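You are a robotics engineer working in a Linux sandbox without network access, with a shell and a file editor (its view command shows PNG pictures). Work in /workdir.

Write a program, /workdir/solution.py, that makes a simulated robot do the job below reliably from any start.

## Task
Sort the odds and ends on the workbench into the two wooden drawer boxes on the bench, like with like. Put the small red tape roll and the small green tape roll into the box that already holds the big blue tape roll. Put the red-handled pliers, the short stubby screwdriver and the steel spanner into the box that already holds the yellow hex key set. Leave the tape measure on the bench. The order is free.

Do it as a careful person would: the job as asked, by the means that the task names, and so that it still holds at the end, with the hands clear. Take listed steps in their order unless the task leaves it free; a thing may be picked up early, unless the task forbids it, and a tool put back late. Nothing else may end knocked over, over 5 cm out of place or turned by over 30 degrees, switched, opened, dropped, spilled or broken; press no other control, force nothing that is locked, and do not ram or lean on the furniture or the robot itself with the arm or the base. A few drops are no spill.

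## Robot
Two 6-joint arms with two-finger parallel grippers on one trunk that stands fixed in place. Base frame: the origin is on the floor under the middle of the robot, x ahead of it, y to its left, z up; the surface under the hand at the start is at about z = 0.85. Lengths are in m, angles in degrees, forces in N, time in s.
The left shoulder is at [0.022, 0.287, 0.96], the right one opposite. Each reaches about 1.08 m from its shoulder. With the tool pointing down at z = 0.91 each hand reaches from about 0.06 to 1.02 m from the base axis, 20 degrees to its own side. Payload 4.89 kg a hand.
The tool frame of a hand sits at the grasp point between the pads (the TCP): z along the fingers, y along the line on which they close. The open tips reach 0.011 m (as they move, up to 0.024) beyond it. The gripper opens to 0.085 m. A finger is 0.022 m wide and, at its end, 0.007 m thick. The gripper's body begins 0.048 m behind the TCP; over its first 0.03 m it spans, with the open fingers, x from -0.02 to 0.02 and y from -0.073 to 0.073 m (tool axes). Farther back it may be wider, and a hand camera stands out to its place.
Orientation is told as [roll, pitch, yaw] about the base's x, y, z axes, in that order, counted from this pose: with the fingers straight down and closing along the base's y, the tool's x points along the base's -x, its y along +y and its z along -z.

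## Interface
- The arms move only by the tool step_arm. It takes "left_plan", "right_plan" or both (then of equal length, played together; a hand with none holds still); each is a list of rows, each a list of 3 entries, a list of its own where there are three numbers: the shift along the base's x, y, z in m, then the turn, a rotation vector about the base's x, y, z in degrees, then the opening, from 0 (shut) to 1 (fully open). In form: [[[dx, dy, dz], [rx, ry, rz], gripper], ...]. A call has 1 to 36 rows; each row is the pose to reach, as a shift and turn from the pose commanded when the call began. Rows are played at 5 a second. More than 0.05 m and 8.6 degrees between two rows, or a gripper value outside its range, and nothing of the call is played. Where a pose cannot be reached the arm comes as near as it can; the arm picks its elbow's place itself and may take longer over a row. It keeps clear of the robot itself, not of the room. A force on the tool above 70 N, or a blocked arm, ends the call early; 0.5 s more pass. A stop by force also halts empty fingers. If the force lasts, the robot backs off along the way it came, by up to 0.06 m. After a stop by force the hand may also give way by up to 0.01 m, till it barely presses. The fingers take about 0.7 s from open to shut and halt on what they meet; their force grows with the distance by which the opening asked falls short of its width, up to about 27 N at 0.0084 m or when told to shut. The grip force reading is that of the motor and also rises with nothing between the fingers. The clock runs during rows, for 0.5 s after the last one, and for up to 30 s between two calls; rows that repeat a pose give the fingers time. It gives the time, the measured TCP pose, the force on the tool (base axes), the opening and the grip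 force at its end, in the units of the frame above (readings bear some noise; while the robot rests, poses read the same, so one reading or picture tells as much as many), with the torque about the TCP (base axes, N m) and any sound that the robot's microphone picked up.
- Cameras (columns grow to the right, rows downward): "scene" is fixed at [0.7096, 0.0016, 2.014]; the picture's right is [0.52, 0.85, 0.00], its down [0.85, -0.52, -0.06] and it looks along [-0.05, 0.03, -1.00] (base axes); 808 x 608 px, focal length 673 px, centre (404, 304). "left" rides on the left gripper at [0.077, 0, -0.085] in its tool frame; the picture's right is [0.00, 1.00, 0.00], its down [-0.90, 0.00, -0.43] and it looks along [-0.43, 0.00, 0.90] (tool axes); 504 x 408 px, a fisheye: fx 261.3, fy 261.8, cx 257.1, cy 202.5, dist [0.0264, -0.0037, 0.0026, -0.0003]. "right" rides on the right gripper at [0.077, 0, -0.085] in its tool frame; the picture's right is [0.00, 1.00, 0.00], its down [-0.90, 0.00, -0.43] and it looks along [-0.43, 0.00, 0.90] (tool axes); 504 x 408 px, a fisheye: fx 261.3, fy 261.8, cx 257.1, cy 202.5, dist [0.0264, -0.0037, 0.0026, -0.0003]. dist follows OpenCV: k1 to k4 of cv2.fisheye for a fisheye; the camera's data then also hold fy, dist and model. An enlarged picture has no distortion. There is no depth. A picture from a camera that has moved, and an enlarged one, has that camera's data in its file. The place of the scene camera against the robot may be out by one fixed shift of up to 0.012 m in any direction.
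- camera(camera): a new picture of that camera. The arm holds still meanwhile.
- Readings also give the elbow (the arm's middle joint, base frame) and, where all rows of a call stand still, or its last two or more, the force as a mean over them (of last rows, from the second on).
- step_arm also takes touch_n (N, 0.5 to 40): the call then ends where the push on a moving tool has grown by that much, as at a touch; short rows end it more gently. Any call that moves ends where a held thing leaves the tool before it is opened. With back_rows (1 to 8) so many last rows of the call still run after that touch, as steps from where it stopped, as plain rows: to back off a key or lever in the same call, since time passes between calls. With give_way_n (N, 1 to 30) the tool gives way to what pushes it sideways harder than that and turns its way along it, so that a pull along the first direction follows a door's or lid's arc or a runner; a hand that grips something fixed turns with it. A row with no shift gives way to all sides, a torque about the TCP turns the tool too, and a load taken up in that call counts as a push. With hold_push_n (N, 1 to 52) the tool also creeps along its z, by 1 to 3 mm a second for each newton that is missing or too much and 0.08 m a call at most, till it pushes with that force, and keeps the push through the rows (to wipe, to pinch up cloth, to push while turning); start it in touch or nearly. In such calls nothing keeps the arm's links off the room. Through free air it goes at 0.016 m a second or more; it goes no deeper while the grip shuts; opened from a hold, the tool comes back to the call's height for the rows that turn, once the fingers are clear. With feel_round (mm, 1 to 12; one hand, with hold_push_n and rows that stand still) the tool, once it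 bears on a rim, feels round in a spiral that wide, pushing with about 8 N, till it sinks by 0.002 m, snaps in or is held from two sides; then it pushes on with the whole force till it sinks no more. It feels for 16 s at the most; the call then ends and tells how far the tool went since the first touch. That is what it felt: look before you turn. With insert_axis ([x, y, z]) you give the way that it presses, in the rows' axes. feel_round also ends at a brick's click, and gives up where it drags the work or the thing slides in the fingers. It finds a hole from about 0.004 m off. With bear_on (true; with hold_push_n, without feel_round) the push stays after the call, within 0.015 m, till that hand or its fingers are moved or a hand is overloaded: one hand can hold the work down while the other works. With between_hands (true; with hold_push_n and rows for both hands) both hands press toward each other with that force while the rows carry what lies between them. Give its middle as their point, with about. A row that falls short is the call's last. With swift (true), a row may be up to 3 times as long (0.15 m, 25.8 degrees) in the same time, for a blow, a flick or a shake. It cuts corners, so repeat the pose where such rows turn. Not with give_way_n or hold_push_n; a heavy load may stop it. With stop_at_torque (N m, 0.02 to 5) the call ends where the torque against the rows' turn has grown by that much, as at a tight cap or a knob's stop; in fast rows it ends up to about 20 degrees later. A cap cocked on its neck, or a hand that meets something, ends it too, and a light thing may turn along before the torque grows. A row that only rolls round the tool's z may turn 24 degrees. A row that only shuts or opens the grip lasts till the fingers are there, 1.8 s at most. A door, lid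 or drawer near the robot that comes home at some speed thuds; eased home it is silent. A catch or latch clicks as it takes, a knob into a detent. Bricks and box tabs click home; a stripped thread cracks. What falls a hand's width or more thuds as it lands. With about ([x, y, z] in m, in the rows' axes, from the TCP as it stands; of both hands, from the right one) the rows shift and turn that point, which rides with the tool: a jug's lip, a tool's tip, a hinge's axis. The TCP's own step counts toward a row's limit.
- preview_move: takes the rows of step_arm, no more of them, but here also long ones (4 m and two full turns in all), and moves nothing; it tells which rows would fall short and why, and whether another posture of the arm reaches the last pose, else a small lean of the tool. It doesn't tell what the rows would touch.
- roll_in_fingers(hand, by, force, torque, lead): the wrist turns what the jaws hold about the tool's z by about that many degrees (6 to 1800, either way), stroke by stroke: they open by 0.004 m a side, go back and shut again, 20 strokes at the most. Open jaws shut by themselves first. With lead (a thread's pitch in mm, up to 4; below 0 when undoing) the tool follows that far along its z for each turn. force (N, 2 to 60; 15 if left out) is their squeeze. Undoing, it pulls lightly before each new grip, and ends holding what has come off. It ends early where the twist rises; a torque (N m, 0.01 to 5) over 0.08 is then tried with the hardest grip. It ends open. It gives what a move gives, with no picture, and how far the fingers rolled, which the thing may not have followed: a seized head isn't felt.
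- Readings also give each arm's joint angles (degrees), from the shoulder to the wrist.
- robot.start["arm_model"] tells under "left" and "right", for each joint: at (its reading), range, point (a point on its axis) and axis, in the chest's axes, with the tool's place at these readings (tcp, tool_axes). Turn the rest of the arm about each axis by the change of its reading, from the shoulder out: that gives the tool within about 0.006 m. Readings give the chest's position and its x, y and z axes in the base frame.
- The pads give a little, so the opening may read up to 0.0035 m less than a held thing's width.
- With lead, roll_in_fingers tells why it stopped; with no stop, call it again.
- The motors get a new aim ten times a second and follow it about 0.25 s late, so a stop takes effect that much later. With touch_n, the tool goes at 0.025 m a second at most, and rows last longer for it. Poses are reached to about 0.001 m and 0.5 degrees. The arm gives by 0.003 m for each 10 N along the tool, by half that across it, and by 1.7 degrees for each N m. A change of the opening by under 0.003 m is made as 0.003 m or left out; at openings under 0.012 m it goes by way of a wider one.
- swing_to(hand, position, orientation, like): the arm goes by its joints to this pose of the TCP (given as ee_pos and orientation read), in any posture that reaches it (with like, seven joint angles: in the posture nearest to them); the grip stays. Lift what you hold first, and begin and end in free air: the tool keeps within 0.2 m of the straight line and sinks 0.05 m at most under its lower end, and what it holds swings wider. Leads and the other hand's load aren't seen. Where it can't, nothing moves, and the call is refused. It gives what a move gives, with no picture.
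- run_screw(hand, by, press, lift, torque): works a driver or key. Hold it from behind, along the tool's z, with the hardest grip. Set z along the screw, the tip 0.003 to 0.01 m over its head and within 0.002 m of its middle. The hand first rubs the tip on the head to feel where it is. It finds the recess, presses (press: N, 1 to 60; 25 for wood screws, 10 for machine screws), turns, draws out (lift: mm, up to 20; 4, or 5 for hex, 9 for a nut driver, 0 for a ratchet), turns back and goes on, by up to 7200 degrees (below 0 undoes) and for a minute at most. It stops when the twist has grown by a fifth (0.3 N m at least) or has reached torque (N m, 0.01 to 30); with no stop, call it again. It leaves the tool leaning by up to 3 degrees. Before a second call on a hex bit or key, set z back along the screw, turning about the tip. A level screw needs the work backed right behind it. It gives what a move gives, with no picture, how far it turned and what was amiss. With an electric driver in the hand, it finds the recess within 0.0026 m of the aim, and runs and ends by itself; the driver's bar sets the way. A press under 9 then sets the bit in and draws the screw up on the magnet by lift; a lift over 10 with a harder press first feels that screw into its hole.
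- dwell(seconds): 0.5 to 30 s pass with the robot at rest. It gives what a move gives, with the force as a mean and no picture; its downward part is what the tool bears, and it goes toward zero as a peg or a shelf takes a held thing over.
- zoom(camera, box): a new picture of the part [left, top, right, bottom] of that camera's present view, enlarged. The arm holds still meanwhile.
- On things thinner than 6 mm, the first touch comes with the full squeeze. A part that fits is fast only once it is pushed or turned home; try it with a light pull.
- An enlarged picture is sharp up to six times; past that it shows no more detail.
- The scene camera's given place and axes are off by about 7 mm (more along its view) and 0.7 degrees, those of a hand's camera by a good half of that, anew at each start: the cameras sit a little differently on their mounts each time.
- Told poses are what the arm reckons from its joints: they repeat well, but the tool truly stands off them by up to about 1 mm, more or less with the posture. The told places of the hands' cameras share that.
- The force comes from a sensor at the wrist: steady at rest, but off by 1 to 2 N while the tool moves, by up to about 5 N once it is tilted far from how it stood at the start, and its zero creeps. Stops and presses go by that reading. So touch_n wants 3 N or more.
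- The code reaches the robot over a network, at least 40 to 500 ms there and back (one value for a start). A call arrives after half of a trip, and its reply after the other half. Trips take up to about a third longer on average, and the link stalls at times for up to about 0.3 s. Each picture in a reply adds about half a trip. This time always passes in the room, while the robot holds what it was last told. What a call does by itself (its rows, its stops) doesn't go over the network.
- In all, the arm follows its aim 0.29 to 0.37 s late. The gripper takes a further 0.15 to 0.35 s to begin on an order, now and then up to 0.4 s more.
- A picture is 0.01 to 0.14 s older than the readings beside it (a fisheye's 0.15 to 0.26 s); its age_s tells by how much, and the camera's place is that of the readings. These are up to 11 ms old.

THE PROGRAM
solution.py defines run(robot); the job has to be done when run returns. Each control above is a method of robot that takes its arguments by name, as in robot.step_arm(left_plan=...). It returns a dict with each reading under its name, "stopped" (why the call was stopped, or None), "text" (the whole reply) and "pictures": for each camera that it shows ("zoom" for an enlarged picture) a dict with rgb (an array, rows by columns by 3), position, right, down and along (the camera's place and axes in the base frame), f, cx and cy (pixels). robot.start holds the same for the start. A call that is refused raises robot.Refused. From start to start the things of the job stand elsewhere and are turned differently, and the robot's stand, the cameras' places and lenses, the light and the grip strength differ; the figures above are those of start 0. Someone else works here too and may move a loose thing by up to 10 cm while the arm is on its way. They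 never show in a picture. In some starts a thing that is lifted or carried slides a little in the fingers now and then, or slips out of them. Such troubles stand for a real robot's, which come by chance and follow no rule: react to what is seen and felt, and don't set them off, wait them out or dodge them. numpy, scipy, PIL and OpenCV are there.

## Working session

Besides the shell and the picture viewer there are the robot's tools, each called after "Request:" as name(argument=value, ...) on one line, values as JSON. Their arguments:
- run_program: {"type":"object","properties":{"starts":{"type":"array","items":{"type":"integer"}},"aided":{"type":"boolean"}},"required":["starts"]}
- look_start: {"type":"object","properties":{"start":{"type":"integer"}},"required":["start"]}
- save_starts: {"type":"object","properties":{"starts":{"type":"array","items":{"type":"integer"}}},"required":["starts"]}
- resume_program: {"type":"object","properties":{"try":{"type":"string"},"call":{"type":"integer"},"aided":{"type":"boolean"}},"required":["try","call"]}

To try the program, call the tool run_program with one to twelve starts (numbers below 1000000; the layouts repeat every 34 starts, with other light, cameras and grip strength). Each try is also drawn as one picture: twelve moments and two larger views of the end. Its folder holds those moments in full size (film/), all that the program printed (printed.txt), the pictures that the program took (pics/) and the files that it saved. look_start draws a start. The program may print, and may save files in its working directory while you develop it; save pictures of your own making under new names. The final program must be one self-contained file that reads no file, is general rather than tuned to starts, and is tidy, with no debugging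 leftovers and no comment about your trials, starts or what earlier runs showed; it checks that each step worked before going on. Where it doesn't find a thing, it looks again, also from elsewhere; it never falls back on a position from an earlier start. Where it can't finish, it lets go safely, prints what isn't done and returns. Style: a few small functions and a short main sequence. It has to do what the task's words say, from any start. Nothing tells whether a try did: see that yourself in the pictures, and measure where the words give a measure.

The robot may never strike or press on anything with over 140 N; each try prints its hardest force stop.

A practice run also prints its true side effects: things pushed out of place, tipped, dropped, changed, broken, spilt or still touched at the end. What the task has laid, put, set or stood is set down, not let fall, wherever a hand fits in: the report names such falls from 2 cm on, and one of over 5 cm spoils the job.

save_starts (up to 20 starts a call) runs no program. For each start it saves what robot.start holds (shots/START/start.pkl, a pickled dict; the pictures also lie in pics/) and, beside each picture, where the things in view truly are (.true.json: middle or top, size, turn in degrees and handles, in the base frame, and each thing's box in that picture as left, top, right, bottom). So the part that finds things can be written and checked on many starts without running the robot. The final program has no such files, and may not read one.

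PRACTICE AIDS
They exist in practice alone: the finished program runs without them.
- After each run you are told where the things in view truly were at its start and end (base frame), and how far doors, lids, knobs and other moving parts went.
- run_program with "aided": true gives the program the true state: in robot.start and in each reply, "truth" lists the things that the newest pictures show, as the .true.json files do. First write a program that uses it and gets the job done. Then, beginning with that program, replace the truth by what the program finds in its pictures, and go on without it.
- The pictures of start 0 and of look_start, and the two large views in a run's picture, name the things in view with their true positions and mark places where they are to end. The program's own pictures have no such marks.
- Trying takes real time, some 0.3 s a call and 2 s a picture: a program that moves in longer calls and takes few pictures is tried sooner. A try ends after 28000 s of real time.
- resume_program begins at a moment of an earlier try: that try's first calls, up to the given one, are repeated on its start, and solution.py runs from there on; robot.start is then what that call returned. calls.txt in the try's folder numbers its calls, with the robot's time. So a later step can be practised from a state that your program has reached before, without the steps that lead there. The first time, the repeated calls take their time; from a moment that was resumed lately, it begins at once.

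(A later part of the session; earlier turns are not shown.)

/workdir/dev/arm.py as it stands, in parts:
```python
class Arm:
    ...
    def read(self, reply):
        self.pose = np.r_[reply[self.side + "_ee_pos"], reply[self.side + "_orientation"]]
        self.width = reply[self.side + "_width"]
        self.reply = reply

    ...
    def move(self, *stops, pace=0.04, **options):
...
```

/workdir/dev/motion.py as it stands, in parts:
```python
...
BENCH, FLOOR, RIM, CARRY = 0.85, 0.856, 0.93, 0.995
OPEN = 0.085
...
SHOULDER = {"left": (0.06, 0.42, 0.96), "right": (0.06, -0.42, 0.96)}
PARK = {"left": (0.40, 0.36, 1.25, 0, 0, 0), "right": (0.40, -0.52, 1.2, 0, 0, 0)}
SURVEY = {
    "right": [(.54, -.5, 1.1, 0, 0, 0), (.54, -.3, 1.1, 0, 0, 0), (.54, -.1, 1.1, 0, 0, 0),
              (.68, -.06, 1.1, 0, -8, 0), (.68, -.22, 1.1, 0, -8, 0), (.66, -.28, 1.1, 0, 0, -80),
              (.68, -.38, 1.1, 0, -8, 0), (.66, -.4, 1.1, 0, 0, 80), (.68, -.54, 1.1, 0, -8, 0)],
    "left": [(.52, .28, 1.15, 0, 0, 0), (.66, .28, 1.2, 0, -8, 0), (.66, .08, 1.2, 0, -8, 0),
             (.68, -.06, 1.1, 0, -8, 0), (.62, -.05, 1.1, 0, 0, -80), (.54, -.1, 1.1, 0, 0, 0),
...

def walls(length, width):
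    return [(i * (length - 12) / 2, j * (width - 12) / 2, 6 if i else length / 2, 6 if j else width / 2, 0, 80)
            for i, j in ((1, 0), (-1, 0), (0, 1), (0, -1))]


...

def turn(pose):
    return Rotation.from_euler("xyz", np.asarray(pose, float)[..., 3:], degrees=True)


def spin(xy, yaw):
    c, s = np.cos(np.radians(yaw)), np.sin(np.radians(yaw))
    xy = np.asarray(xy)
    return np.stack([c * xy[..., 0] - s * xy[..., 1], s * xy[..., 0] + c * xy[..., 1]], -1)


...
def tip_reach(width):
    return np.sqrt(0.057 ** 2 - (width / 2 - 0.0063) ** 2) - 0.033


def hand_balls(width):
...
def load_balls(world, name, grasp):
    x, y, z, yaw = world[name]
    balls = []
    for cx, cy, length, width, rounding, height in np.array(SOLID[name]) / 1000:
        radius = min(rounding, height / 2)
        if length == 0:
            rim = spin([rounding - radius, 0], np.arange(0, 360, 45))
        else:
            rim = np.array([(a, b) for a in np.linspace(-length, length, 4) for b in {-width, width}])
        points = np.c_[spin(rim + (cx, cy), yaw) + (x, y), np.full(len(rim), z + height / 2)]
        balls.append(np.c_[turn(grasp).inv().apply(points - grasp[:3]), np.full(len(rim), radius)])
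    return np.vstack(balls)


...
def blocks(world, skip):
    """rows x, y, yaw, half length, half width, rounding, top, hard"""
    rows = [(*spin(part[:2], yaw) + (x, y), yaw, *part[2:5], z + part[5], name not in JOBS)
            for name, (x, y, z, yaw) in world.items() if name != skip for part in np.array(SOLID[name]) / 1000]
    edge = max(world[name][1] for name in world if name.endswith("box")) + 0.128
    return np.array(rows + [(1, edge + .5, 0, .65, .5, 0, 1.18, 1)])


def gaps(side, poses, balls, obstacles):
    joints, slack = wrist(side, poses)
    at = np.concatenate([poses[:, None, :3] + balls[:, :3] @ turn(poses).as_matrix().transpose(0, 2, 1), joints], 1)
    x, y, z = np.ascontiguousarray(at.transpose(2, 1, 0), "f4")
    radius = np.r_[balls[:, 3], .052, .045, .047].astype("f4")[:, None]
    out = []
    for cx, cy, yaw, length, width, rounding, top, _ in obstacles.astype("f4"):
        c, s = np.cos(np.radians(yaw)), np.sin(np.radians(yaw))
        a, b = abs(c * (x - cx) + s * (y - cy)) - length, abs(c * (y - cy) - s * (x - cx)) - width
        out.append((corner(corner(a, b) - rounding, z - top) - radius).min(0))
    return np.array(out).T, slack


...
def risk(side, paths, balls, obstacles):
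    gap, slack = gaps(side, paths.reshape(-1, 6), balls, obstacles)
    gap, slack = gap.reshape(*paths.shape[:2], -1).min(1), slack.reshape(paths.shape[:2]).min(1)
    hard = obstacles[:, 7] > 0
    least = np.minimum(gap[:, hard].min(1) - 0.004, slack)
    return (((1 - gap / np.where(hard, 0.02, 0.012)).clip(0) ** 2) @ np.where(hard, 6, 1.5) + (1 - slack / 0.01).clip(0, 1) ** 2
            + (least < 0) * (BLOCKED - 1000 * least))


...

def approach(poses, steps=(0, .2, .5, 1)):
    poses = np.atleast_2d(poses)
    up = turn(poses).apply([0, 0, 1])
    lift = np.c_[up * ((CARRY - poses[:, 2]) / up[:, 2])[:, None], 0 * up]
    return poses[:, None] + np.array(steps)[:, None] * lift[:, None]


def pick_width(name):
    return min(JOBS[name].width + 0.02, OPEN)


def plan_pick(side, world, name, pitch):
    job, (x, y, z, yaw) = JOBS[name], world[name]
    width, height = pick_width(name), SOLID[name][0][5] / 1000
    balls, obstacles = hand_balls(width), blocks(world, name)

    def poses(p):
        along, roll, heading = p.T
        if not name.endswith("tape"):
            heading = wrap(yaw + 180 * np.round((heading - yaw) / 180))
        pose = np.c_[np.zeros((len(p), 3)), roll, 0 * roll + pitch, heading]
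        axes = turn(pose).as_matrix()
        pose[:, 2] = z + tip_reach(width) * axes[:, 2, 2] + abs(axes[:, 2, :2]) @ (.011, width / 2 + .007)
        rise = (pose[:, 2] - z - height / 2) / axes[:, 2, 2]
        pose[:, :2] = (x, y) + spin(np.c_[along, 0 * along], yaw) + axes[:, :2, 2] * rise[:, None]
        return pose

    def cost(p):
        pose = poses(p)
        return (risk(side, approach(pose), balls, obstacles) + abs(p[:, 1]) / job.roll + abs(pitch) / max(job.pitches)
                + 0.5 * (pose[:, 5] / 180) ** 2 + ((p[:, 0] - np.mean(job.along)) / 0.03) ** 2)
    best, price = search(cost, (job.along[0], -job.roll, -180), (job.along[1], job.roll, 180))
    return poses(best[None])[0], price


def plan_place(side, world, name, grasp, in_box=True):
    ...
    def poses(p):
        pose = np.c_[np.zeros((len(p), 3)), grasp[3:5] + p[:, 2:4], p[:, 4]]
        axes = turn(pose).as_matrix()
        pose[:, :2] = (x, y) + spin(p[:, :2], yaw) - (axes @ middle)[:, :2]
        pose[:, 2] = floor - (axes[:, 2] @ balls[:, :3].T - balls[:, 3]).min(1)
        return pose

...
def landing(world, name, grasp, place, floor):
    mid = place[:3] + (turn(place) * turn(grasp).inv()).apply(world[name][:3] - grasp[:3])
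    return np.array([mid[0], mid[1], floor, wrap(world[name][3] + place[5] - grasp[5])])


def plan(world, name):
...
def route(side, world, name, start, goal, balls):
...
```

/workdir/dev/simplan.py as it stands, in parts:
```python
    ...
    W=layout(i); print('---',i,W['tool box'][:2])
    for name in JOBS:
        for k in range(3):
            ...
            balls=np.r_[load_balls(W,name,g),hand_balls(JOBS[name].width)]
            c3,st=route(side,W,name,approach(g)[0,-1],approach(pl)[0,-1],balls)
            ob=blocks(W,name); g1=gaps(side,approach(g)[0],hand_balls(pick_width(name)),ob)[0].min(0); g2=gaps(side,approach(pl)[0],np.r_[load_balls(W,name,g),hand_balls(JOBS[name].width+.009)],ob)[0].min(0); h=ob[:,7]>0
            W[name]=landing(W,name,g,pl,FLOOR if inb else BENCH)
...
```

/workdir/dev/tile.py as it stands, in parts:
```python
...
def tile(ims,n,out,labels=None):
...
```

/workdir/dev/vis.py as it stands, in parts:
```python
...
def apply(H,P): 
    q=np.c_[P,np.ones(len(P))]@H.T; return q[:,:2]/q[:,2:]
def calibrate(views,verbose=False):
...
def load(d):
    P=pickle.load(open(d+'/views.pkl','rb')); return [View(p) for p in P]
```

View /workdir/dev/a.png

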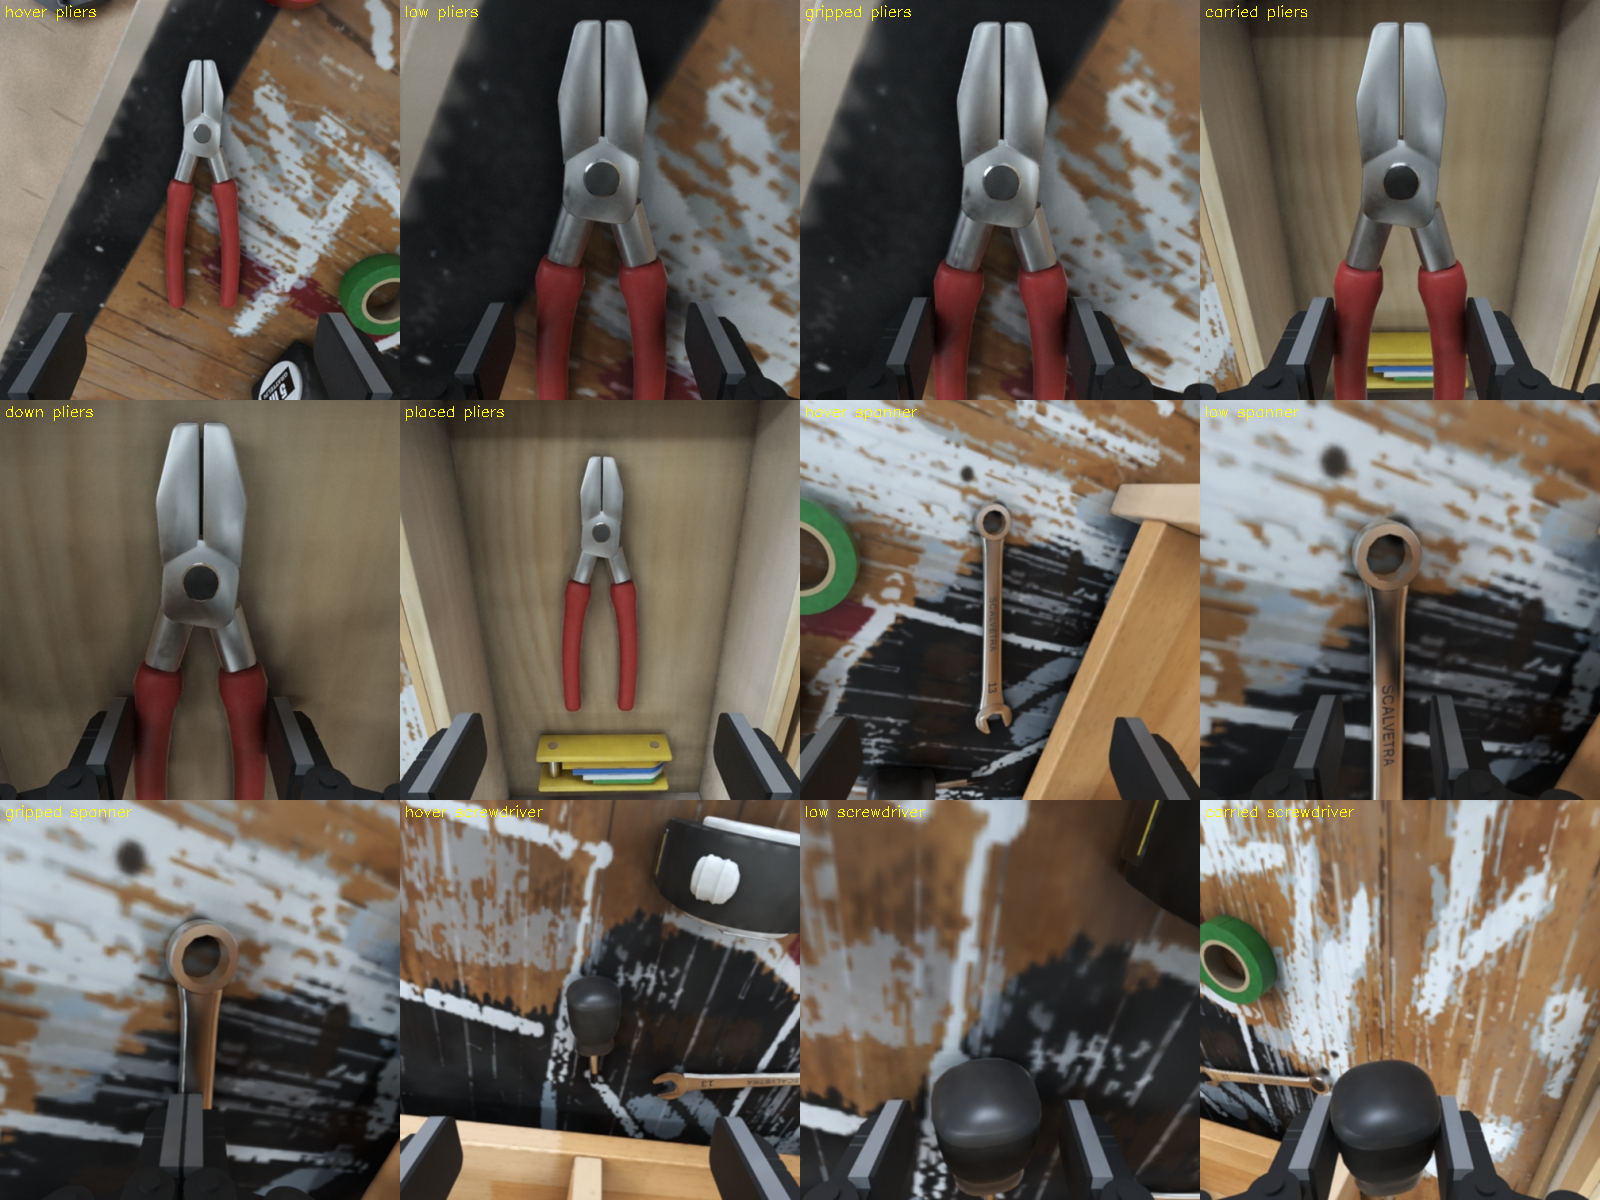

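View /workdir/runs/006_start0/film.png

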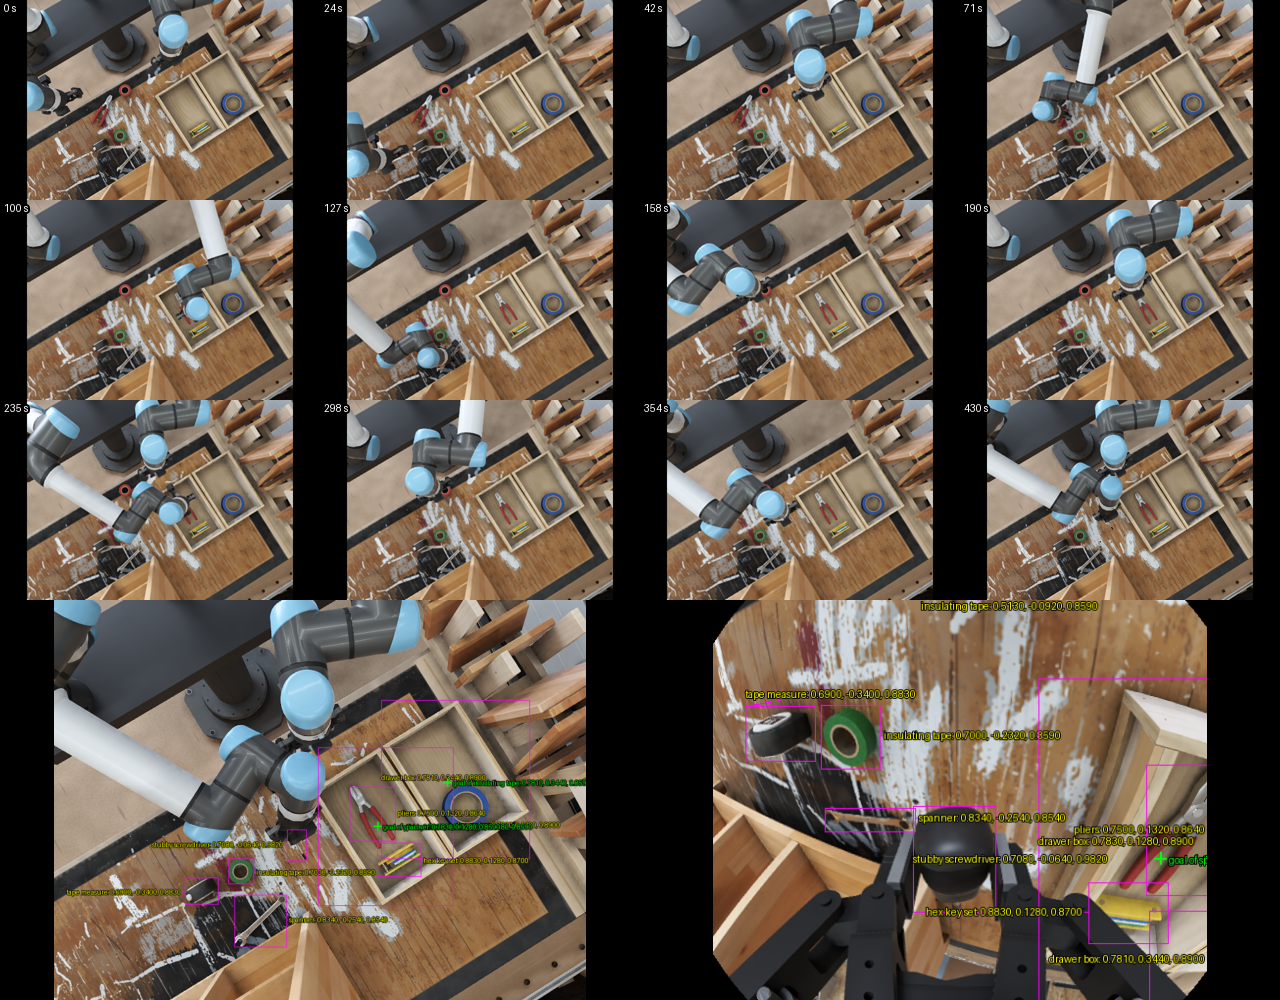

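```bash
cd /workdir && ls -l --time-style=full-iso runs/006_start0/pics | awk '{print $7,$9}' | grep png | awk 'NR%6==1' | head -30; ls runs/006_start0/pics | wc -l; ls -l --time-style=full-iso runs/006_start0 runs/005_start0 runs/005_start1 runs/005_start4| awk '{print $7,$9}'; cat runs/006_start0/printed.txt | head; df -h /workdir | tail -1; du -sh runs
```

```text
00:00:00.000000000 000_left.png
00:00:00.000000000 011_zoom.png
00:00:00.000000000 028_zoom.png
00:00:00.000000000 043_zoom.png
00:00:00.000000000 068_zoom.png
00:00:00.000000000 094_zoom.png
00:00:00.000000000 108_zoom.png
00:00:00.000000000 123_zoom.png
00:00:00.000000000 141_zoom.png
00:00:00.000000000 159_zoom.png
00:00:00.000000000 174_zoom.png
00:00:00.000000000 187_zoom.png
00:00:00.000000000 208_zoom.png
00:00:00.000000000 221_zoom.png
00:00:00.000000000 235_zoom.png
00:00:00.000000000 252_zoom.png
184
 
 
00:00:00.000000000 calls.txt
08:10:20.649830389 film
00:00:00.000000000 film.png
08:10:05.934042386 pics
08:08:03.521596671 printed.txt
08:08:02.948190618 solution.py
08:10:05.957831049 views.pkl
 
 
 
00:00:00.000000000 calls.txt
08:10:12.881830738 film
00:00:00.000000000 film.png
08:09:56.645524905 pics
08:07:55.170166493 printed.txt
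08:07:54.624490405 solution.py
08:09:56.677831466 views.pkl
 
 
 
00:00:00.000000000 calls.txt
08:10:12.565830752 film
00:00:00.000000000 film.png
08:09:56.811720294 pics
08:08:02.492537443 printed.txt
08:08:01.927734491 solution.py
08:09:56.845831458 views.pkl
 
 
 
00:00:00.000000000 calls.txt
08:38:23.829754799 film
00:00:00.000000000 film.png
08:37:29.351855021 log.txt
08:37:19.190638864 pics
08:37:30.109757212 printed.txt
08:21:27.735570973 solution.py
08:37:30.105757212 views.pkl
Traceback (most recent call last):
  File "solution.py", line 356, in run
    if transfer(arms, world, name): break
       ~~~~~~~~^^^^^^^^^^^^^^^^^^^
  File "solution.py", line 340, in transfer
    st = arm.move(place + 0.012 * up, pace=0.02, touch_n=5) or arm.move(place - 0.012 * up, pace=0.002, touch_n=4)
/dev/vda        252G  1.7G   80G   3% /
236M	runs
```

```bash
cd /workdir && cat > dev/explore.py <<'E'
import pickle
LOG = open('log.txt', 'w')
def log(*a): print(*a, file=LOG, flush=True)
def run(robot):
    arm = Arm(robot, 'right'); S = []
    for pose in [(.62, -.3, 1.1, 0, -45, 0), (.62, -.5, 1.1, 0, -45, 0), (.62, -.7, 1.1, 0, -45, 0), (.62, -.45, 1.15, 0, -75, 0)]:
        arm.move(pose)
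        S.append(robot.zoom(camera='right', box=[132, 50, 382, 300])['pictures']['zoom'])
    pickle.dump(S, open('views.pkl', 'wb'))
E
cat dev/motion.py dev/arm.py dev/explore.py > solution.py
```

```text
(no output)
```

Request:
run_program(starts=[0], aided=true)

```text
start 0: the program ran to its end; ended at 11 s after 8 calls; force stops 0; side effects: none; picture: runs/007_start0/film.png
truly, at the start (base frame, m): insulating tape middle [0.513, -0.092, 0.859], turned -43.0 degrees; drawer box middle [0.781, 0.344, 0.89], turned -90.0 degrees; insulating tape middle [0.7, -0.232, 0.859], turned -82.0 degrees; pliers middle [0.549, -0.237, 0.858], turned 121.0 degrees; drawer box middle [0.783, 0.128, 0.89], turned -89.0 degrees; stubby screwdriver middle [0.809, -0.393, 0.866], turned 9.0 degrees; spanner middle [0.825, -0.256, 0.854], turned -72.0 degrees; tape measure middle [0.69, -0.34, 0.883], turned -90.0 degrees; hex key set middle [0.883, 0.128, 0.87], turned -90.0 degrees
truly, at the end (base frame, m): insulating tape middle [0.513, -0.092, 0.859], turned -43.0 degrees; drawer box middle [0.781, 0.344, 0.89], turned -90.0 degrees; insulating tape middle [0.7, -0.232, 0.859], turned -82.0 degrees; pliers middle [0.549, -0.237, 0.858], turned 121.0 degrees; drawer box middle [0.783, 0.128, 0.89], turned -89.0 degrees; stubby screwdriver middle [0.809, -0.393, 0.866], turned 9.0 degrees; spanner middle [0.825, -0.256, 0.854], turned -72.0 degrees; tape measure middle [0.69, -0.34, 0.883], turned -90.0 degrees; beech cabinet middle [1.045, -0.496, 1.18], turned -90.0 degrees; hex key set middle [0.883, 0.128, 0.87], turned -90.0 degrees
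```

```bash
cd /workdir && python3 - <<'E'
import pickle, numpy as np, cv2, sys
sys.path.insert(0,'dev'); from tile import tile; from vis import *
V=load('runs/007_start0'); mount=calibrate(load('runs/006_start0')[:9],True)
ims=[v.rgb[...,::-1] for v in V]
# rectify on the front plane x=0.878 : columns = -y, rows = -z
out=[]
for v in V:
    m=mount; axes=v.told@Rot.from_rotvec(m[3:]).as_matrix(); pos=v.at+v.told@m[:3]; K=v.K.copy(); K[:2,2]-=.5
    s=0.001
    M=K@axes.T@np.c_[[0,-s,0],[0,0,-s],np.array([.878,-0.1,1.3])-pos]
    im=cv2.warpPerspective(v.rgb[...,::-1],M,(800,470),flags=cv2.INTER_LINEAR|cv2.WARP_INVERSE_MAP)
    for y in range(0,800,50): cv2.line(im,(y,0),(y,12),(0,255,255)); cv2.putText(im,str(-100-y),(y+2,22),0,.35,(0,255,255))
    for z in range(0,470,50): cv2.line(im,(0,z),(12,z),(0,255,255)); cv2.putText(im,str(1300-z),(12,z+4),0,.35,(0,255,255))
    out.append(im)
tile(out,2,'dev/a.png')
E
```

```text
3518 3.25 0.33 [ 5.8 -2.1  4.1] [-0.2  -0.18 -0.07]
3506 0.33 0.32 [ 5.6 -2.1  4.1] [-0.2  -0.17 -0.07]
```

View /workdir/dev/a.png

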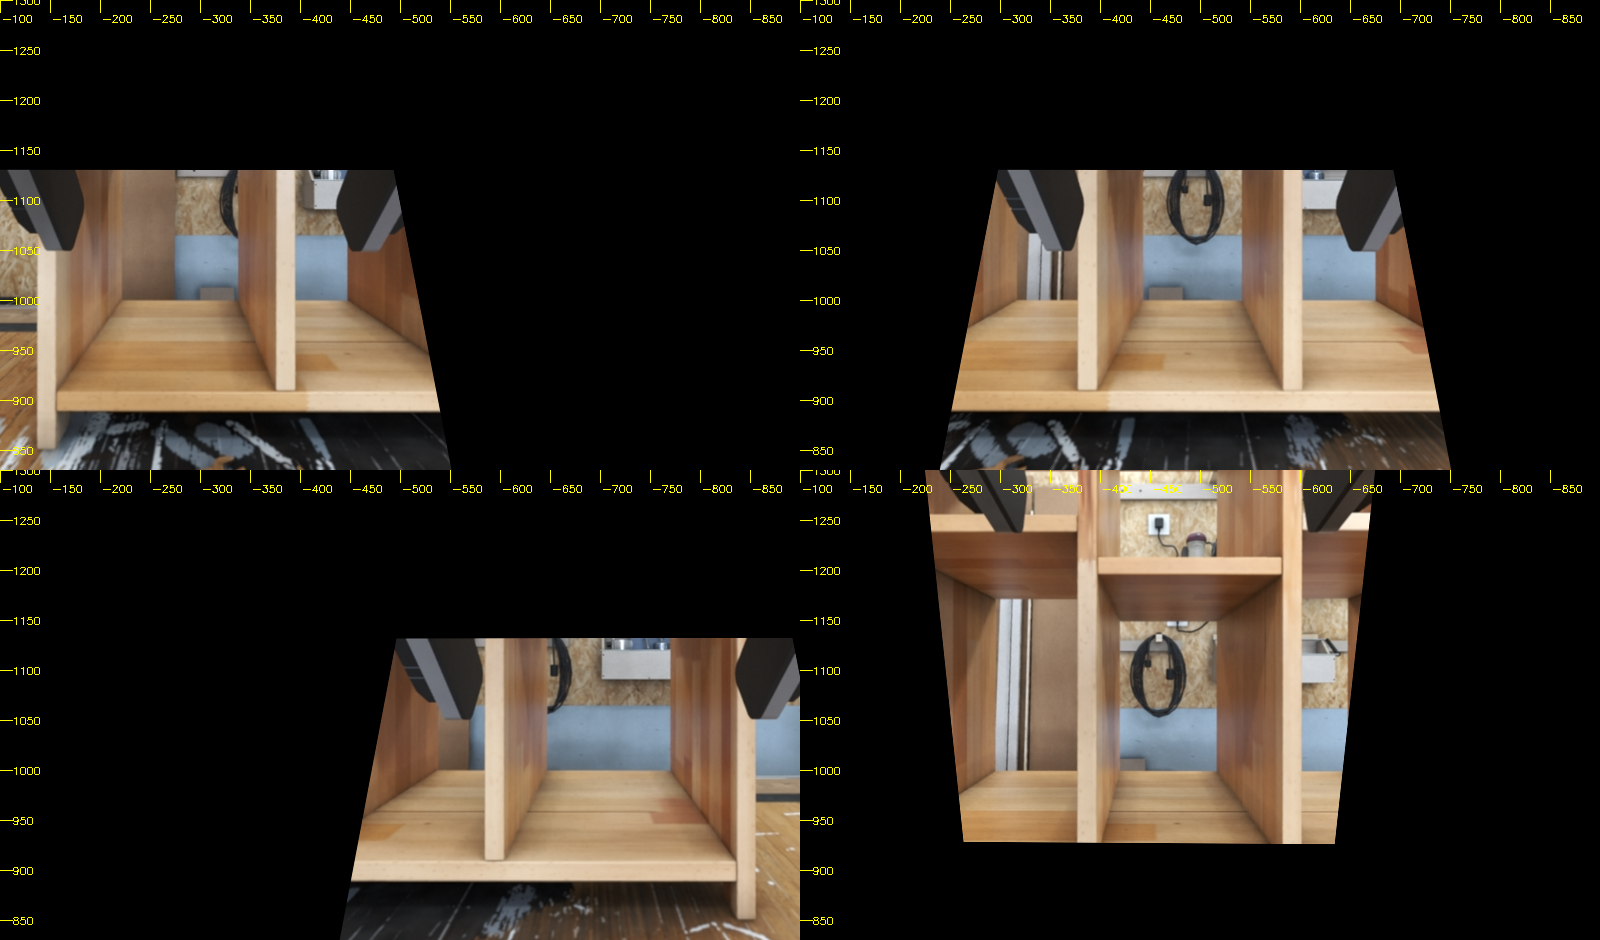

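```bash
cd /workdir && python3 - <<'E'
s=open('dev/motion.py').read()
old=s[s.index("def walls("):s.index("def turn(")]
new='''Block = namedtuple("Block", "x y length width rounding top bottom", defaults=[-500])


def walls(length, width):
    return [Block(i * (length - 12) / 2, j * (width - 12) / 2, 6 if i else length / 2, 6 if j else width / 2, 0, 80)
            for i, j in ((1, 0), (-1, 0), (0, 1), (0, -1))]


# x, y, half length, half width, rounding, height
SOLID = {"red tape": [Block(0, 0, 0, 0, 31, 19)], "green tape": [Block(0, 0, 0, 0, 31, 19)],
         "pliers": [Block(-33, 0, 46, 20, 7, 16), Block(54, 0, 27, 6, 6, 13)],
         "screwdriver": [Block(-23, 0, 11, 0, 17, 33), Block(25, 0, 19, 0, 3, 33)],
         "spanner": [Block(-10, 0, 56, 3, 4, 6), Block(-77, 0, 0, 0, 10, 9), Block(73, 0, 0, 0, 15, 8)],
         "tape measure": [Block(2, 0, 31, 16, 5, 67)], "blue tape": [Block(0, 0, 0, 0, 56, 25)],
         "hex keys": [Block(0, 0, 53, 19, 0, 28)], "tape box": walls(324, 218), "tool box": walls(324, 204),
         "cabinet": [Block(0, 0, 167, 360, 0, 59), Block(0, 0, 167, 360, 0, 660, 340), Block(20, 0, 147, 360, 0, 660)]
         + [Block(0, y, 167, 10, 0, 660) for y in (350, 110, -98, -350)]}
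Job = namedtuple("Job", "box slot along width raised roll pitches lean")
JOBS = {"red tape": Job("tape box", (-.052, -.047), (0, 0), .062, .002, 8, (0, 15, -15, 25, -25, 34, -34), (12, 14)),
        "green tape": Job("tape box", (-.052, .033), (0, 0), .062, .002, 8, (0, 15, -15, 25, -25, 34, -34), (12, 14)),
        "pliers": Job("tool box", (-.035, -.003), (-.02, 0), .051, .002, 10, (0, 10, -10, 22, -22), (12, 5)),
        "spanner": Job("tool box", (-.035, .055), (-.04, .04), .012, -.0008, 7, (0, 8, -8, 18, -18), (20, 5)),
        "screwdriver": Job("tool box", (-.035, -.06), (-.034, -.016), .035, .005, 25, (0, 12, -12, 25, -25), (32, 12))}


'''
s=s.replace(old,new)
s=s.replace("for cx, cy, length, width, rounding, height in np.array","for cx, cy, length, width, rounding, height, _ in np.array")
s=s.replace("SOLID[name][0][5] / 1000","SOLID[name][0].top / 1000")
s=s.replace("*part[2:5], z + part[5], name not in JOBS)","*part[2:5], *part[5:] + z, name not in JOBS)").replace("0, 1.18, 1)])","0, 1.18, 0, 1)])")
s=s.replace("rounding, top, _ in obstacles","rounding, top, bottom, _ in obstacles").replace("- rounding, z - top) - radius","- rounding, np.maximum(z - top, bottom - z)) - radius").replace("obstacles[:, 7] > 0","obstacles[:, -1] > 0")
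open('dev/motion.py','w').write(s)
s=open('dev/simplan.py').read().replace("ob[:,7]","ob[:,-1]"); open('dev/simplan.py','w').write(s)
E
(python3 dev/simplan.py 0 2 > dev/o1.txt & python3 dev/simplan.py 9 12 > dev/o2.txt; wait); cat dev/o1.txt dev/o2.txt
```

```text
--- 0 [0.783 0.128]
red tape l box [ 0 15 -2] gap 86/18 place 1.2 [ -5  10 -96] [-55 -41] gap 15/414 route 0.4 9s
green ta l box [ 0 25 64] gap 53/48 place 0.3 [ -1  29 -96] [-51  34] gap 19/10 route 0.5 8s
pliers   l box [  0   0 -59] gap 92/191 place 0.0 [-1  0  1] [-36  -4] gap 25/94 route 0.4 3s
spanner  r box [  5   0 -72] gap 16/109 place 1.7 [24  0  0] [-46  55] gap 17/5 route 0.4 5s
screwdri r box [  0 -12   9] gap 27/435 place 5.0 [-30 -13   7] [-65 -53] gap 13/-3 route 0.6 4s
--- 2 [0.733 0.128]
red tape r box [ 0 15 -2] gap 43/46 place 1.0 [   8   11 -100] [-47 -42] gap 16/194 route 0.4 9s
green ta r box [  0  25 140] gap 20/174 place 0.2 [   3   28 -102] [-52  32] gap 19/12 route 0.3 9s
pliers   r box [  0   0 -75] gap 49/109 place 0.0 [1 0 0] [-37  -4] gap 22/94 route 0.5 4s
spanner  r box [  0   0 -10] gap 91/50 place 2.7 [20  1  0] [-33  55] gap 12/4 route 0.3 7s
screwdri l box [-4 12 94] gap 4/223 place 3.9 [-30  15   1] [-63 -54] gap 12/0 route 0.5 5s
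--- 9 [0.833 0.078]
red tape l box [  0  15 -77] gap 40/80 place 1.5 [ -9  12 -95] [-49 -40] gap 15/262 route 0.4 8s
green ta l box [   0   34 -144] gap 32/21 place 0.2 [  3  32 -71] [-60  34] gap 20/11 route 0.4 8s
pliers   r box [ 0  0 61] gap 54/91 place 0.1 [ 3 -1  1] [-38  -4] gap 19/98 route 0.5 3s
spanner  r box [ 0  0 78] gap 19/31 place 2.8 [20 -2  1] [-35  54] gap 12/3 route 0.4 5s
screwdri l box [-19   0  21] gap 19/182 place 5.5 [-29   1 -10] [ 18 -58] gap 9/1 route 0.8 6s
--- 12 [0.783 0.128]
red tape l box [ 0  0 -1] gap 24/261 place 1.7 [  -6   10 -100] [-49 -38] gap 16/322 route 0.2 9s
green ta l box [   0   34 -179] gap 9/135 place 0.2 [  2  31 -71] [-57  34] gap 20/10 route 0.4 7s
pliers   r box [  0   0 -42] gap 54/88 place 0.2 [ 2 -2  1] [-38  -3] gap 21/99 route 0.5 3s
spanner  r box [  0   0 -78] gap 34/104 place 3.0 [20  0  0] [-38  56] gap 11/4 route 0.4 7s
screwdri r box [ 0 12 53] gap 78/252 place 5.7 [ 18  11 170] [-69 -48] gap 17/-5 route 0.3 6s
```

```bash
cd /workdir && python3 - <<'E'
s=open('dev/motion.py').read()
old=s[s.index('        "pliers": Job('):s.index("def turn(")]
new='''        "screwdriver": Job("tool box", (-.075, -.058), (-.034, -.016), .035, .005, 25, (0, 12, -12, 25, -25), (32, 12)),
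        "spanner": Job("tool box", (-.035, .058), (-.04, .04), .012, -.0008, 7, (0, 8, -8, 18, -18), (22, 5)),
        "pliers": Job("tool box", (-.035, .004), (-.02, 0), .051, .002, 10, (0, 10, -10, 22, -22), (12, 5))}


'''
s=s.replace(old,new); open('dev/motion.py','w').write(s)
s=open('dev/simplan.py').read().replace("for name in JOBS:","for name in list(JOBS)[2:]:"); open('dev/simplan2.py','w').write(s)
E
(python3 dev/simplan2.py 0 2 4 5 > dev/o1.txt & python3 dev/simplan2.py 9 12 13 17 > dev/o2.txt; wait); cat dev/o1.txt dev/o2.txt
```

```text
--- 0 [0.783 0.128]
screwdri r box [  0 -12   9] gap 27/52 place 1.2 [-24 -12   0] [-68 -49] gap 17/190 route 0.6 4s
spanner  r box [  5   0 -72] gap 16/48 place 0.9 [22  1  2] [-35  51] gap 19/21 route 0.4 5s
pliers   l box [  0   0 -59] gap 92/67 place 1.1 [-2 -1  0] [-24   1] gap 19/5 route 0.4 7s
--- 2 [0.733 0.128]
screwdri r box [-10 -12 -86] gap 8/76 place 1.7 [-24  -6   6] [-80 -49] gap 15/67 route 0.4 6s
spanner  l box [  0   0 -10] gap 91/100 place 1.2 [22  0  1] [-35  51] gap 18/15 route 0.3 8s
pliers   l box [  0   0 -75] gap 50/155 place 1.6 [ 1 -1  0] [-22   2] gap 17/4 route 0.5 7s
--- 4 [0.833 0.078]
screwdri l box [ 0  0 44] gap 114/53 place 1.4 [-26   1   4] [-66 -49] gap 16/80 route 0.4 7s
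spanner  r box [  2  -8 101] gap 17/100 place 1.1 [20 -7  3] [-33  49] gap 18/17 route 0.5 5s
pliers   r box [ 0  0 17] gap 70/137 place 3.6 [11  2 -4] [-36  20] gap 19/3 route 0.5 7s
--- 5 [0.833 0.078]
screwdri l box [  0 -12 -44] gap 70/30 place 1.7 [-26  -6   4] [-65 -48] gap 16/89 route 0.4 5s
spanner  r box [ 0  0 88] gap 46/161 place 1.3 [22  0  2] [-37  50] gap 18/16 route 0.3 5s
pliers   r box [  0   0 -53] gap 20/240 place 3.6 [12 -2  5] [-24  17] gap 18/2 route 0.5 4s
--- 9 [0.833 0.078]
screwdri l box [-19   0  21] gap 19/55 place 0.8 [-27   1  -1] [-74 -49] gap 17/94 route 0.7 5s
spanner  r box [ 0  0 78] gap 19/97 place 1.3 [22 -1  1] [-41  51] gap 18/27 route 0.4 5s
pliers   r box [ 0  0 61] gap 54/229 place 2.0 [ 7 -1 -3] [-30   5] gap 23/4 route 0.5 6s
--- 12 [0.783 0.128]
screwdri l box [ 0  0 53] gap 71/101 place 1.4 [-25   0   5] [-82 -49] gap 17/100 route 0.4 7s
spanner  r box [  0   0 -78] gap 34/172 place 1.3 [22 -1  1] [-31  51] gap 18/16 route 0.4 7s
pliers   r box [  0   0 -42] gap 54/412 place 1.5 [9 0 0] [-23   4] gap 18/5 route 0.5 6s
--- 13 [0.733 0.028]
screwdri r box [ 0  0 40] gap 50/24 place 1.3 [-26   0   4] [-67 -48] gap 17/143 route 0.4 6s
spanner  r box [ 0  0 90] gap 19/81 place 1.3 [22  0  0] [-36  52] gap 17/16 route 0.3 5s
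pliers   r box [  0   0 -36] gap 51/336 place 3.8 [10  1  2] [-44  18] gap 21/-0 route 0.5 5s
--- 17 [0.833 0.078]
screwdri l box [-13   0   1] gap 92/51 place 0.9 [-27   1   5] [-78 -49] gap 17/102 route 0.5 6s
spanner  r box [  0   0 -60] gap 21/90 place 1.3 [22  1  0] [-38  52] gap 17/17 route 0.5 5s
pliers   r box [  0   0 -81] gap 45/229 place 2.1 [10 -3  4] [-24   9] gap 18/5 route 0.6 5s
```

```bash
cd /workdir && cat > dev/arm.py <<'E'


class Setback(Exception):
    """A step did not work as planned."""


class Arm:
    def __init__(self, robot, side):
        self.robot, self.side, self.opening = robot, side, OPEN
        self.read(robot.start)

    def read(self, reply):
        self.pose = np.r_[reply[self.side + "_ee_pos"], reply[self.side + "_orientation"]]
        self.width = reply[self.side + "_width"]

    def is_at(self, pose):
        return np.linalg.norm(self.pose[:3] - pose[:3]) < 0.005 and (turn(self.pose) * turn(pose).inv()).magnitude() < 0.05

    def play(self, path, **options):
        turns = (turn(path) * turn(self.pose).inv()).as_rotvec(degrees=True)
        rows = [[list(p[:3] - self.pose[:3]), list(t), self.opening / OPEN] for p, t in zip(path, turns)]
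        reply = self.robot.step_arm(**{self.side + "_plan": rows}, **options)
        self.read(reply)
        return reply["stopped"]

    def path(self, stops, pace):
        path = [self.pose]
        for stop in np.array(stops, float):
            rows = max(np.linalg.norm(stop[:3] - path[-1][:3]) / pace, abs(stop[3:] - path[-1][3:]).sum() / 7.5)
            path += list(np.linspace(path[-1], stop, int(rows) + 2)[1:])
        return np.array(path[1:] + path[-1:])

    def move(self, *stops, pace=0.04):
        path = self.path(stops, pace)
        for part in np.split(path, range(22, len(path), 22)):
            stopped = self.play(np.r_[part, part[-1:]])
            if stopped or not self.is_at(part[-1]):
                raise Setback(stopped or f"the {self.side} hand fell short of its goal")

    def lower(self, goal, margin):
        """Goes down along the tool till it touches; tells how far above the goal that is."""
        for height, pace in ((margin, 0.02), (-margin, 0.0012)):
            if self.play(self.path([backed(goal, height)], pace), touch_n=4):
                break
        return self.pose[2] - goal[2]

    def grip(self, opening):
        self.opening = min(opening, OPEN)
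        self.play(np.array([self.pose] * 3))
E
python3 - <<'E'
s=open('/workdir/dev/motion.py').read()
old=s[s.index("def approach("):s.index("def pick_width")]
new='''def backed(poses, rise):
    """The poses drawn back along the tool till they are that much higher."""
    up = turn(poses).apply([0, 0, 1])
    return poses + np.concatenate([up * (rise / up[..., 2])[..., None], 0 * up], -1)


def hover(poses):
    return backed(poses, CARRY - poses[..., 2])


def approach(poses):
    return poses[:, None] + np.array([0, .2, .5, 1])[:, None] * (hover(poses) - poses)[:, None]


'''
open('/workdir/dev/motion.py','w').write(s.replace(old,new))
for f in ('simplan','simplan2'):
    s=open(f'/workdir/dev/{f}.py').read().replace("approach(g)[0,-1]","hover(g)").replace("approach(pl)[0,-1]","hover(pl)").replace("approach(g)[0]","approach(g[None])[0]").replace("approach(pl)[0]","approach(pl[None])[0]")
    open(f'/workdir/dev/{f}.py','w').write(s)
E
cat > dev/aided.py <<'E'

import pickle
np.set_printoptions(precision=4, suppress=True, linewidth=250)
LOG = open('log.txt', 'w')
def log(*a): print(*a, file=LOG, flush=True)
SHOT = open('views.pkl', 'wb'); LAST = {}
class Spy:
    def __init__(s, robot): s.robot, s.start, s.n = robot, robot.start, 0
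    def step_arm(s, **k):
        r = s.robot.step_arm(**k); side = 'left' if 'left_plan' in k else 'right'; s.n += 1
        extra = [l for l in r['text'].split('\n') if not l.startswith(('time:', 'left_', 'right_', 'chest', 'right joints', 'left joints'))]
        log(f"  #{s.n} t={r['time']} {side[0]} n={len(k[side + '_plan'])} {'touch ' if 'touch_n' in k else ''}at", r[side + '_ee_pos'], r[side + '_orientation'], 'w', r[side + '_width'], 'F', r[side + '_ft_force'], 'M', r[side + '_moment'], str(extra)[:200] if extra else '')
        return r
    def zoom(s, **k): s.n += 1; return s.robot.zoom(**k)
def look(arm, tag):
    r = arm.robot.zoom(camera=arm.side, box=[132, 50, 382, 300]); p = dict(r['pictures']['zoom'])
    p.update(hand=arm.side, pose=arm.pose.copy(), tag=tag, truth=r['truth'], width=arm.width, call=arm.robot.n); pickle.dump(p, SHOT); SHOT.flush()
    return r['truth']

def update(world, things):
    for t in things:
        c = t['centre']; n = t['name']; z = 0.85 if t['foot_top_z'][0] < 0.853 else 0.856
        new = np.array([c[0], c[1], z, t['yaw']])
        if n == 'insulating tape':
            known = [k for k in ('red tape', 'green tape') if k in world]
            near = [k for k in known if np.hypot(*(world[k][:2] - c[:2])) < 0.02]
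            if near: n = near[0]
            elif len(known) < 2: n = ('red tape', 'green tape')[len(known)]
            else: n = min(known, key=lambda k: np.hypot(*(world[k][:2] - c[:2])) - (1 if k == CUR[0] else 0))
        elif n == 'drawer box':
            n = 'tape box' if t['size'][0] > 0.21 else 'tool box'; new[2:] = 0.85, t['yaw'] + 90
        elif n == 'pliers': new[:2] += spin([0, 0.0075], t['yaw'])
        elif n == 'stubby screwdriver': n = 'screwdriver'
        elif n not in ('spanner', 'tape measure'): continue
        if n in world and np.hypot(*(world[n][:2] - new[:2])) > 0.003: log('MOVED', n, world[n], new, t['tilt'], t['foot_top_z'])
        world[n] = new
    b = world.get('tape box')
    if b is not None:
        world['blue tape'] = np.array([b[0] + 0.08, b[1], 0.856, 0]); world['hex keys'] = np.array([b[0] + 0.102, b[1] - 0.216, 0.856, -90]); world['cabinet'] = np.array([b[0] + 0.264, b[1] - 0.84, 0.85, 0])
CUR = [None]
def tr(things, name):
    key = {'screwdriver': 'stubby screwdriver', 'red tape': 'insulating tape', 'green tape': 'insulating tape'}.get(name, name)
    return [(t['centre'], t['yaw'], t['tilt'], t['foot_top_z']) for t in things if t['name'] == key]

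def travel(arm, world, goal, name=None, load=np.zeros((0, 4))):
    price, stops = route(arm.side, world, name, arm.pose, np.array(goal, float), np.r_[load, hand_balls(arm.width)])
    if price > 5: log('ROUTE', price)
    arm.move(*stops, pace=0.03 if name else 0.04)

def park(arm, world):
    if not arm.is_at(PARK[arm.side]):
        travel(arm, world, PARK[arm.side]) if 'tool box' in world else arm.move(PARK[arm.side])

def survey(arms, world):
    for side in SURVEY:
        for arm in arms.values():
            if arm.side != side: park(arm, world)
        if arms[side].pose[2] < 1.1: park(arms[side], world)
        for pose in SURVEY[side]:
            arms[side].move(pose); update(world, look(arms[side], 'survey'))

def is_sorted(world, name):
    box = world[JOBS[name].box]
    return name in world and (abs(spin(world[name][:2] - box[:2], -box[3])) < (0.15, 0.09)).all()

def transfer(arms, world, name):
    job = JOBS[name]; CUR[0] = name
    for _ in range(3):
        side, grasp, in_box = plan(world, name); arm = arms[side]
        log('=====', name, side, grasp, in_box)
        park(arms['left' if side == 'right' else 'right'], world)
        travel(arm, world, hover(grasp))
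        old = world[name]; update(world, look(arm, 'hover ' + name))
        if np.hypot(*(old - world[name])[:2]) < 0.003: break
    try:
        arm.grip(pick_width(name))
        early = arm.lower(grasp, 0.007)
        log('truth low', tr(look(arm, 'low ' + name), name), 'early', round(early, 4))
        if abs(early) > 0.004: raise Setback('fingers not down')
        rise = job.raised + tip_reach(job.width) - tip_reach(pick_width(name))
        if rise > 0.0005: arm.move(backed(arm.pose, rise))
        arm.grip(0); grasp = arm.pose.copy(); held = arm.width
        log('truth gripped', tr(look(arm, 'gripped ' + name), name), 'width', held)
        if abs(held - job.width) > 0.006: raise Setback('bad width')
        load = load_balls(world, name, grasp)
        place, price = plan_place(side, world, name, grasp, in_box)
        log('place', place, price)
        arm.move(hover(grasp), pace=0.015)
        log('truth lifted', tr(look(arm, 'lifted ' + name), name), 'expected', landing(world, name, grasp, arm.pose, 0), 'dz', arm.pose[2] - grasp[2])
        travel(arm, world, hover(place), name, load)
        log('truth carried', tr(look(arm, 'carried ' + name), name), 'expected', landing(world, name, grasp, arm.pose, 0), 'width', arm.width)
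        early = arm.lower(place, 0.012)
        log('truth down', tr(look(arm, 'down ' + name), name), 'early', round(early, 4))
        world[name] = landing(world, name, grasp, arm.pose, FLOOR if in_box else BENCH)
        arm.grip(held + 0.009)
    except Setback as why:
        log('SETBACK', why); arm.grip(pick_width(name)); raise
    finally:
        if arm.pose[2] < CARRY - 0.005: arm.move(hover(arm.pose), pace=0.015)
        arm.grip(OPEN)
        T = look(arm, 'placed ' + name); log('truth placed', tr(T, name), world[name]); update(world, T)

def run(robot):
    robot = Spy(robot)
    arms = {s: Arm(robot, s) for s in SHOULDER}; world = {}
    update(world, robot.start['truth'])
    for _ in range(4):
        survey(arms, world)
        todo = [n for n in JOBS if n in world and not is_sorted(world, n)]
        if not todo: break
        try:
            for name in todo:
                for _ in range(2):
                    if not is_sorted(world, name): transfer(arms, world, name)
        except Setback as why:
            log('setback', why)
    for arm in arms.values(): park(arm, world)
E
cat dev/motion.py dev/arm.py dev/aided.py > solution.py; python3 dev/simplan2.py 3
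```

```text
--- 3 [0.733 0.078]
screwdri l box [ 0  0 45] gap 81/40 place 1.4 [-26   1  -3] [-69 -48] gap 18/76 route 0.3 7s
spanner  r box [  0   0 -88] gap 39/110 place 1.2 [22  0  2] [-35  51] gap 18/27 route 0.4 6s
pliers   l box [  0 -10 -96] gap 71/68 place 1.0 [ -1 -11   1] [-25   1] gap 20/5 route 0.4 7s
```

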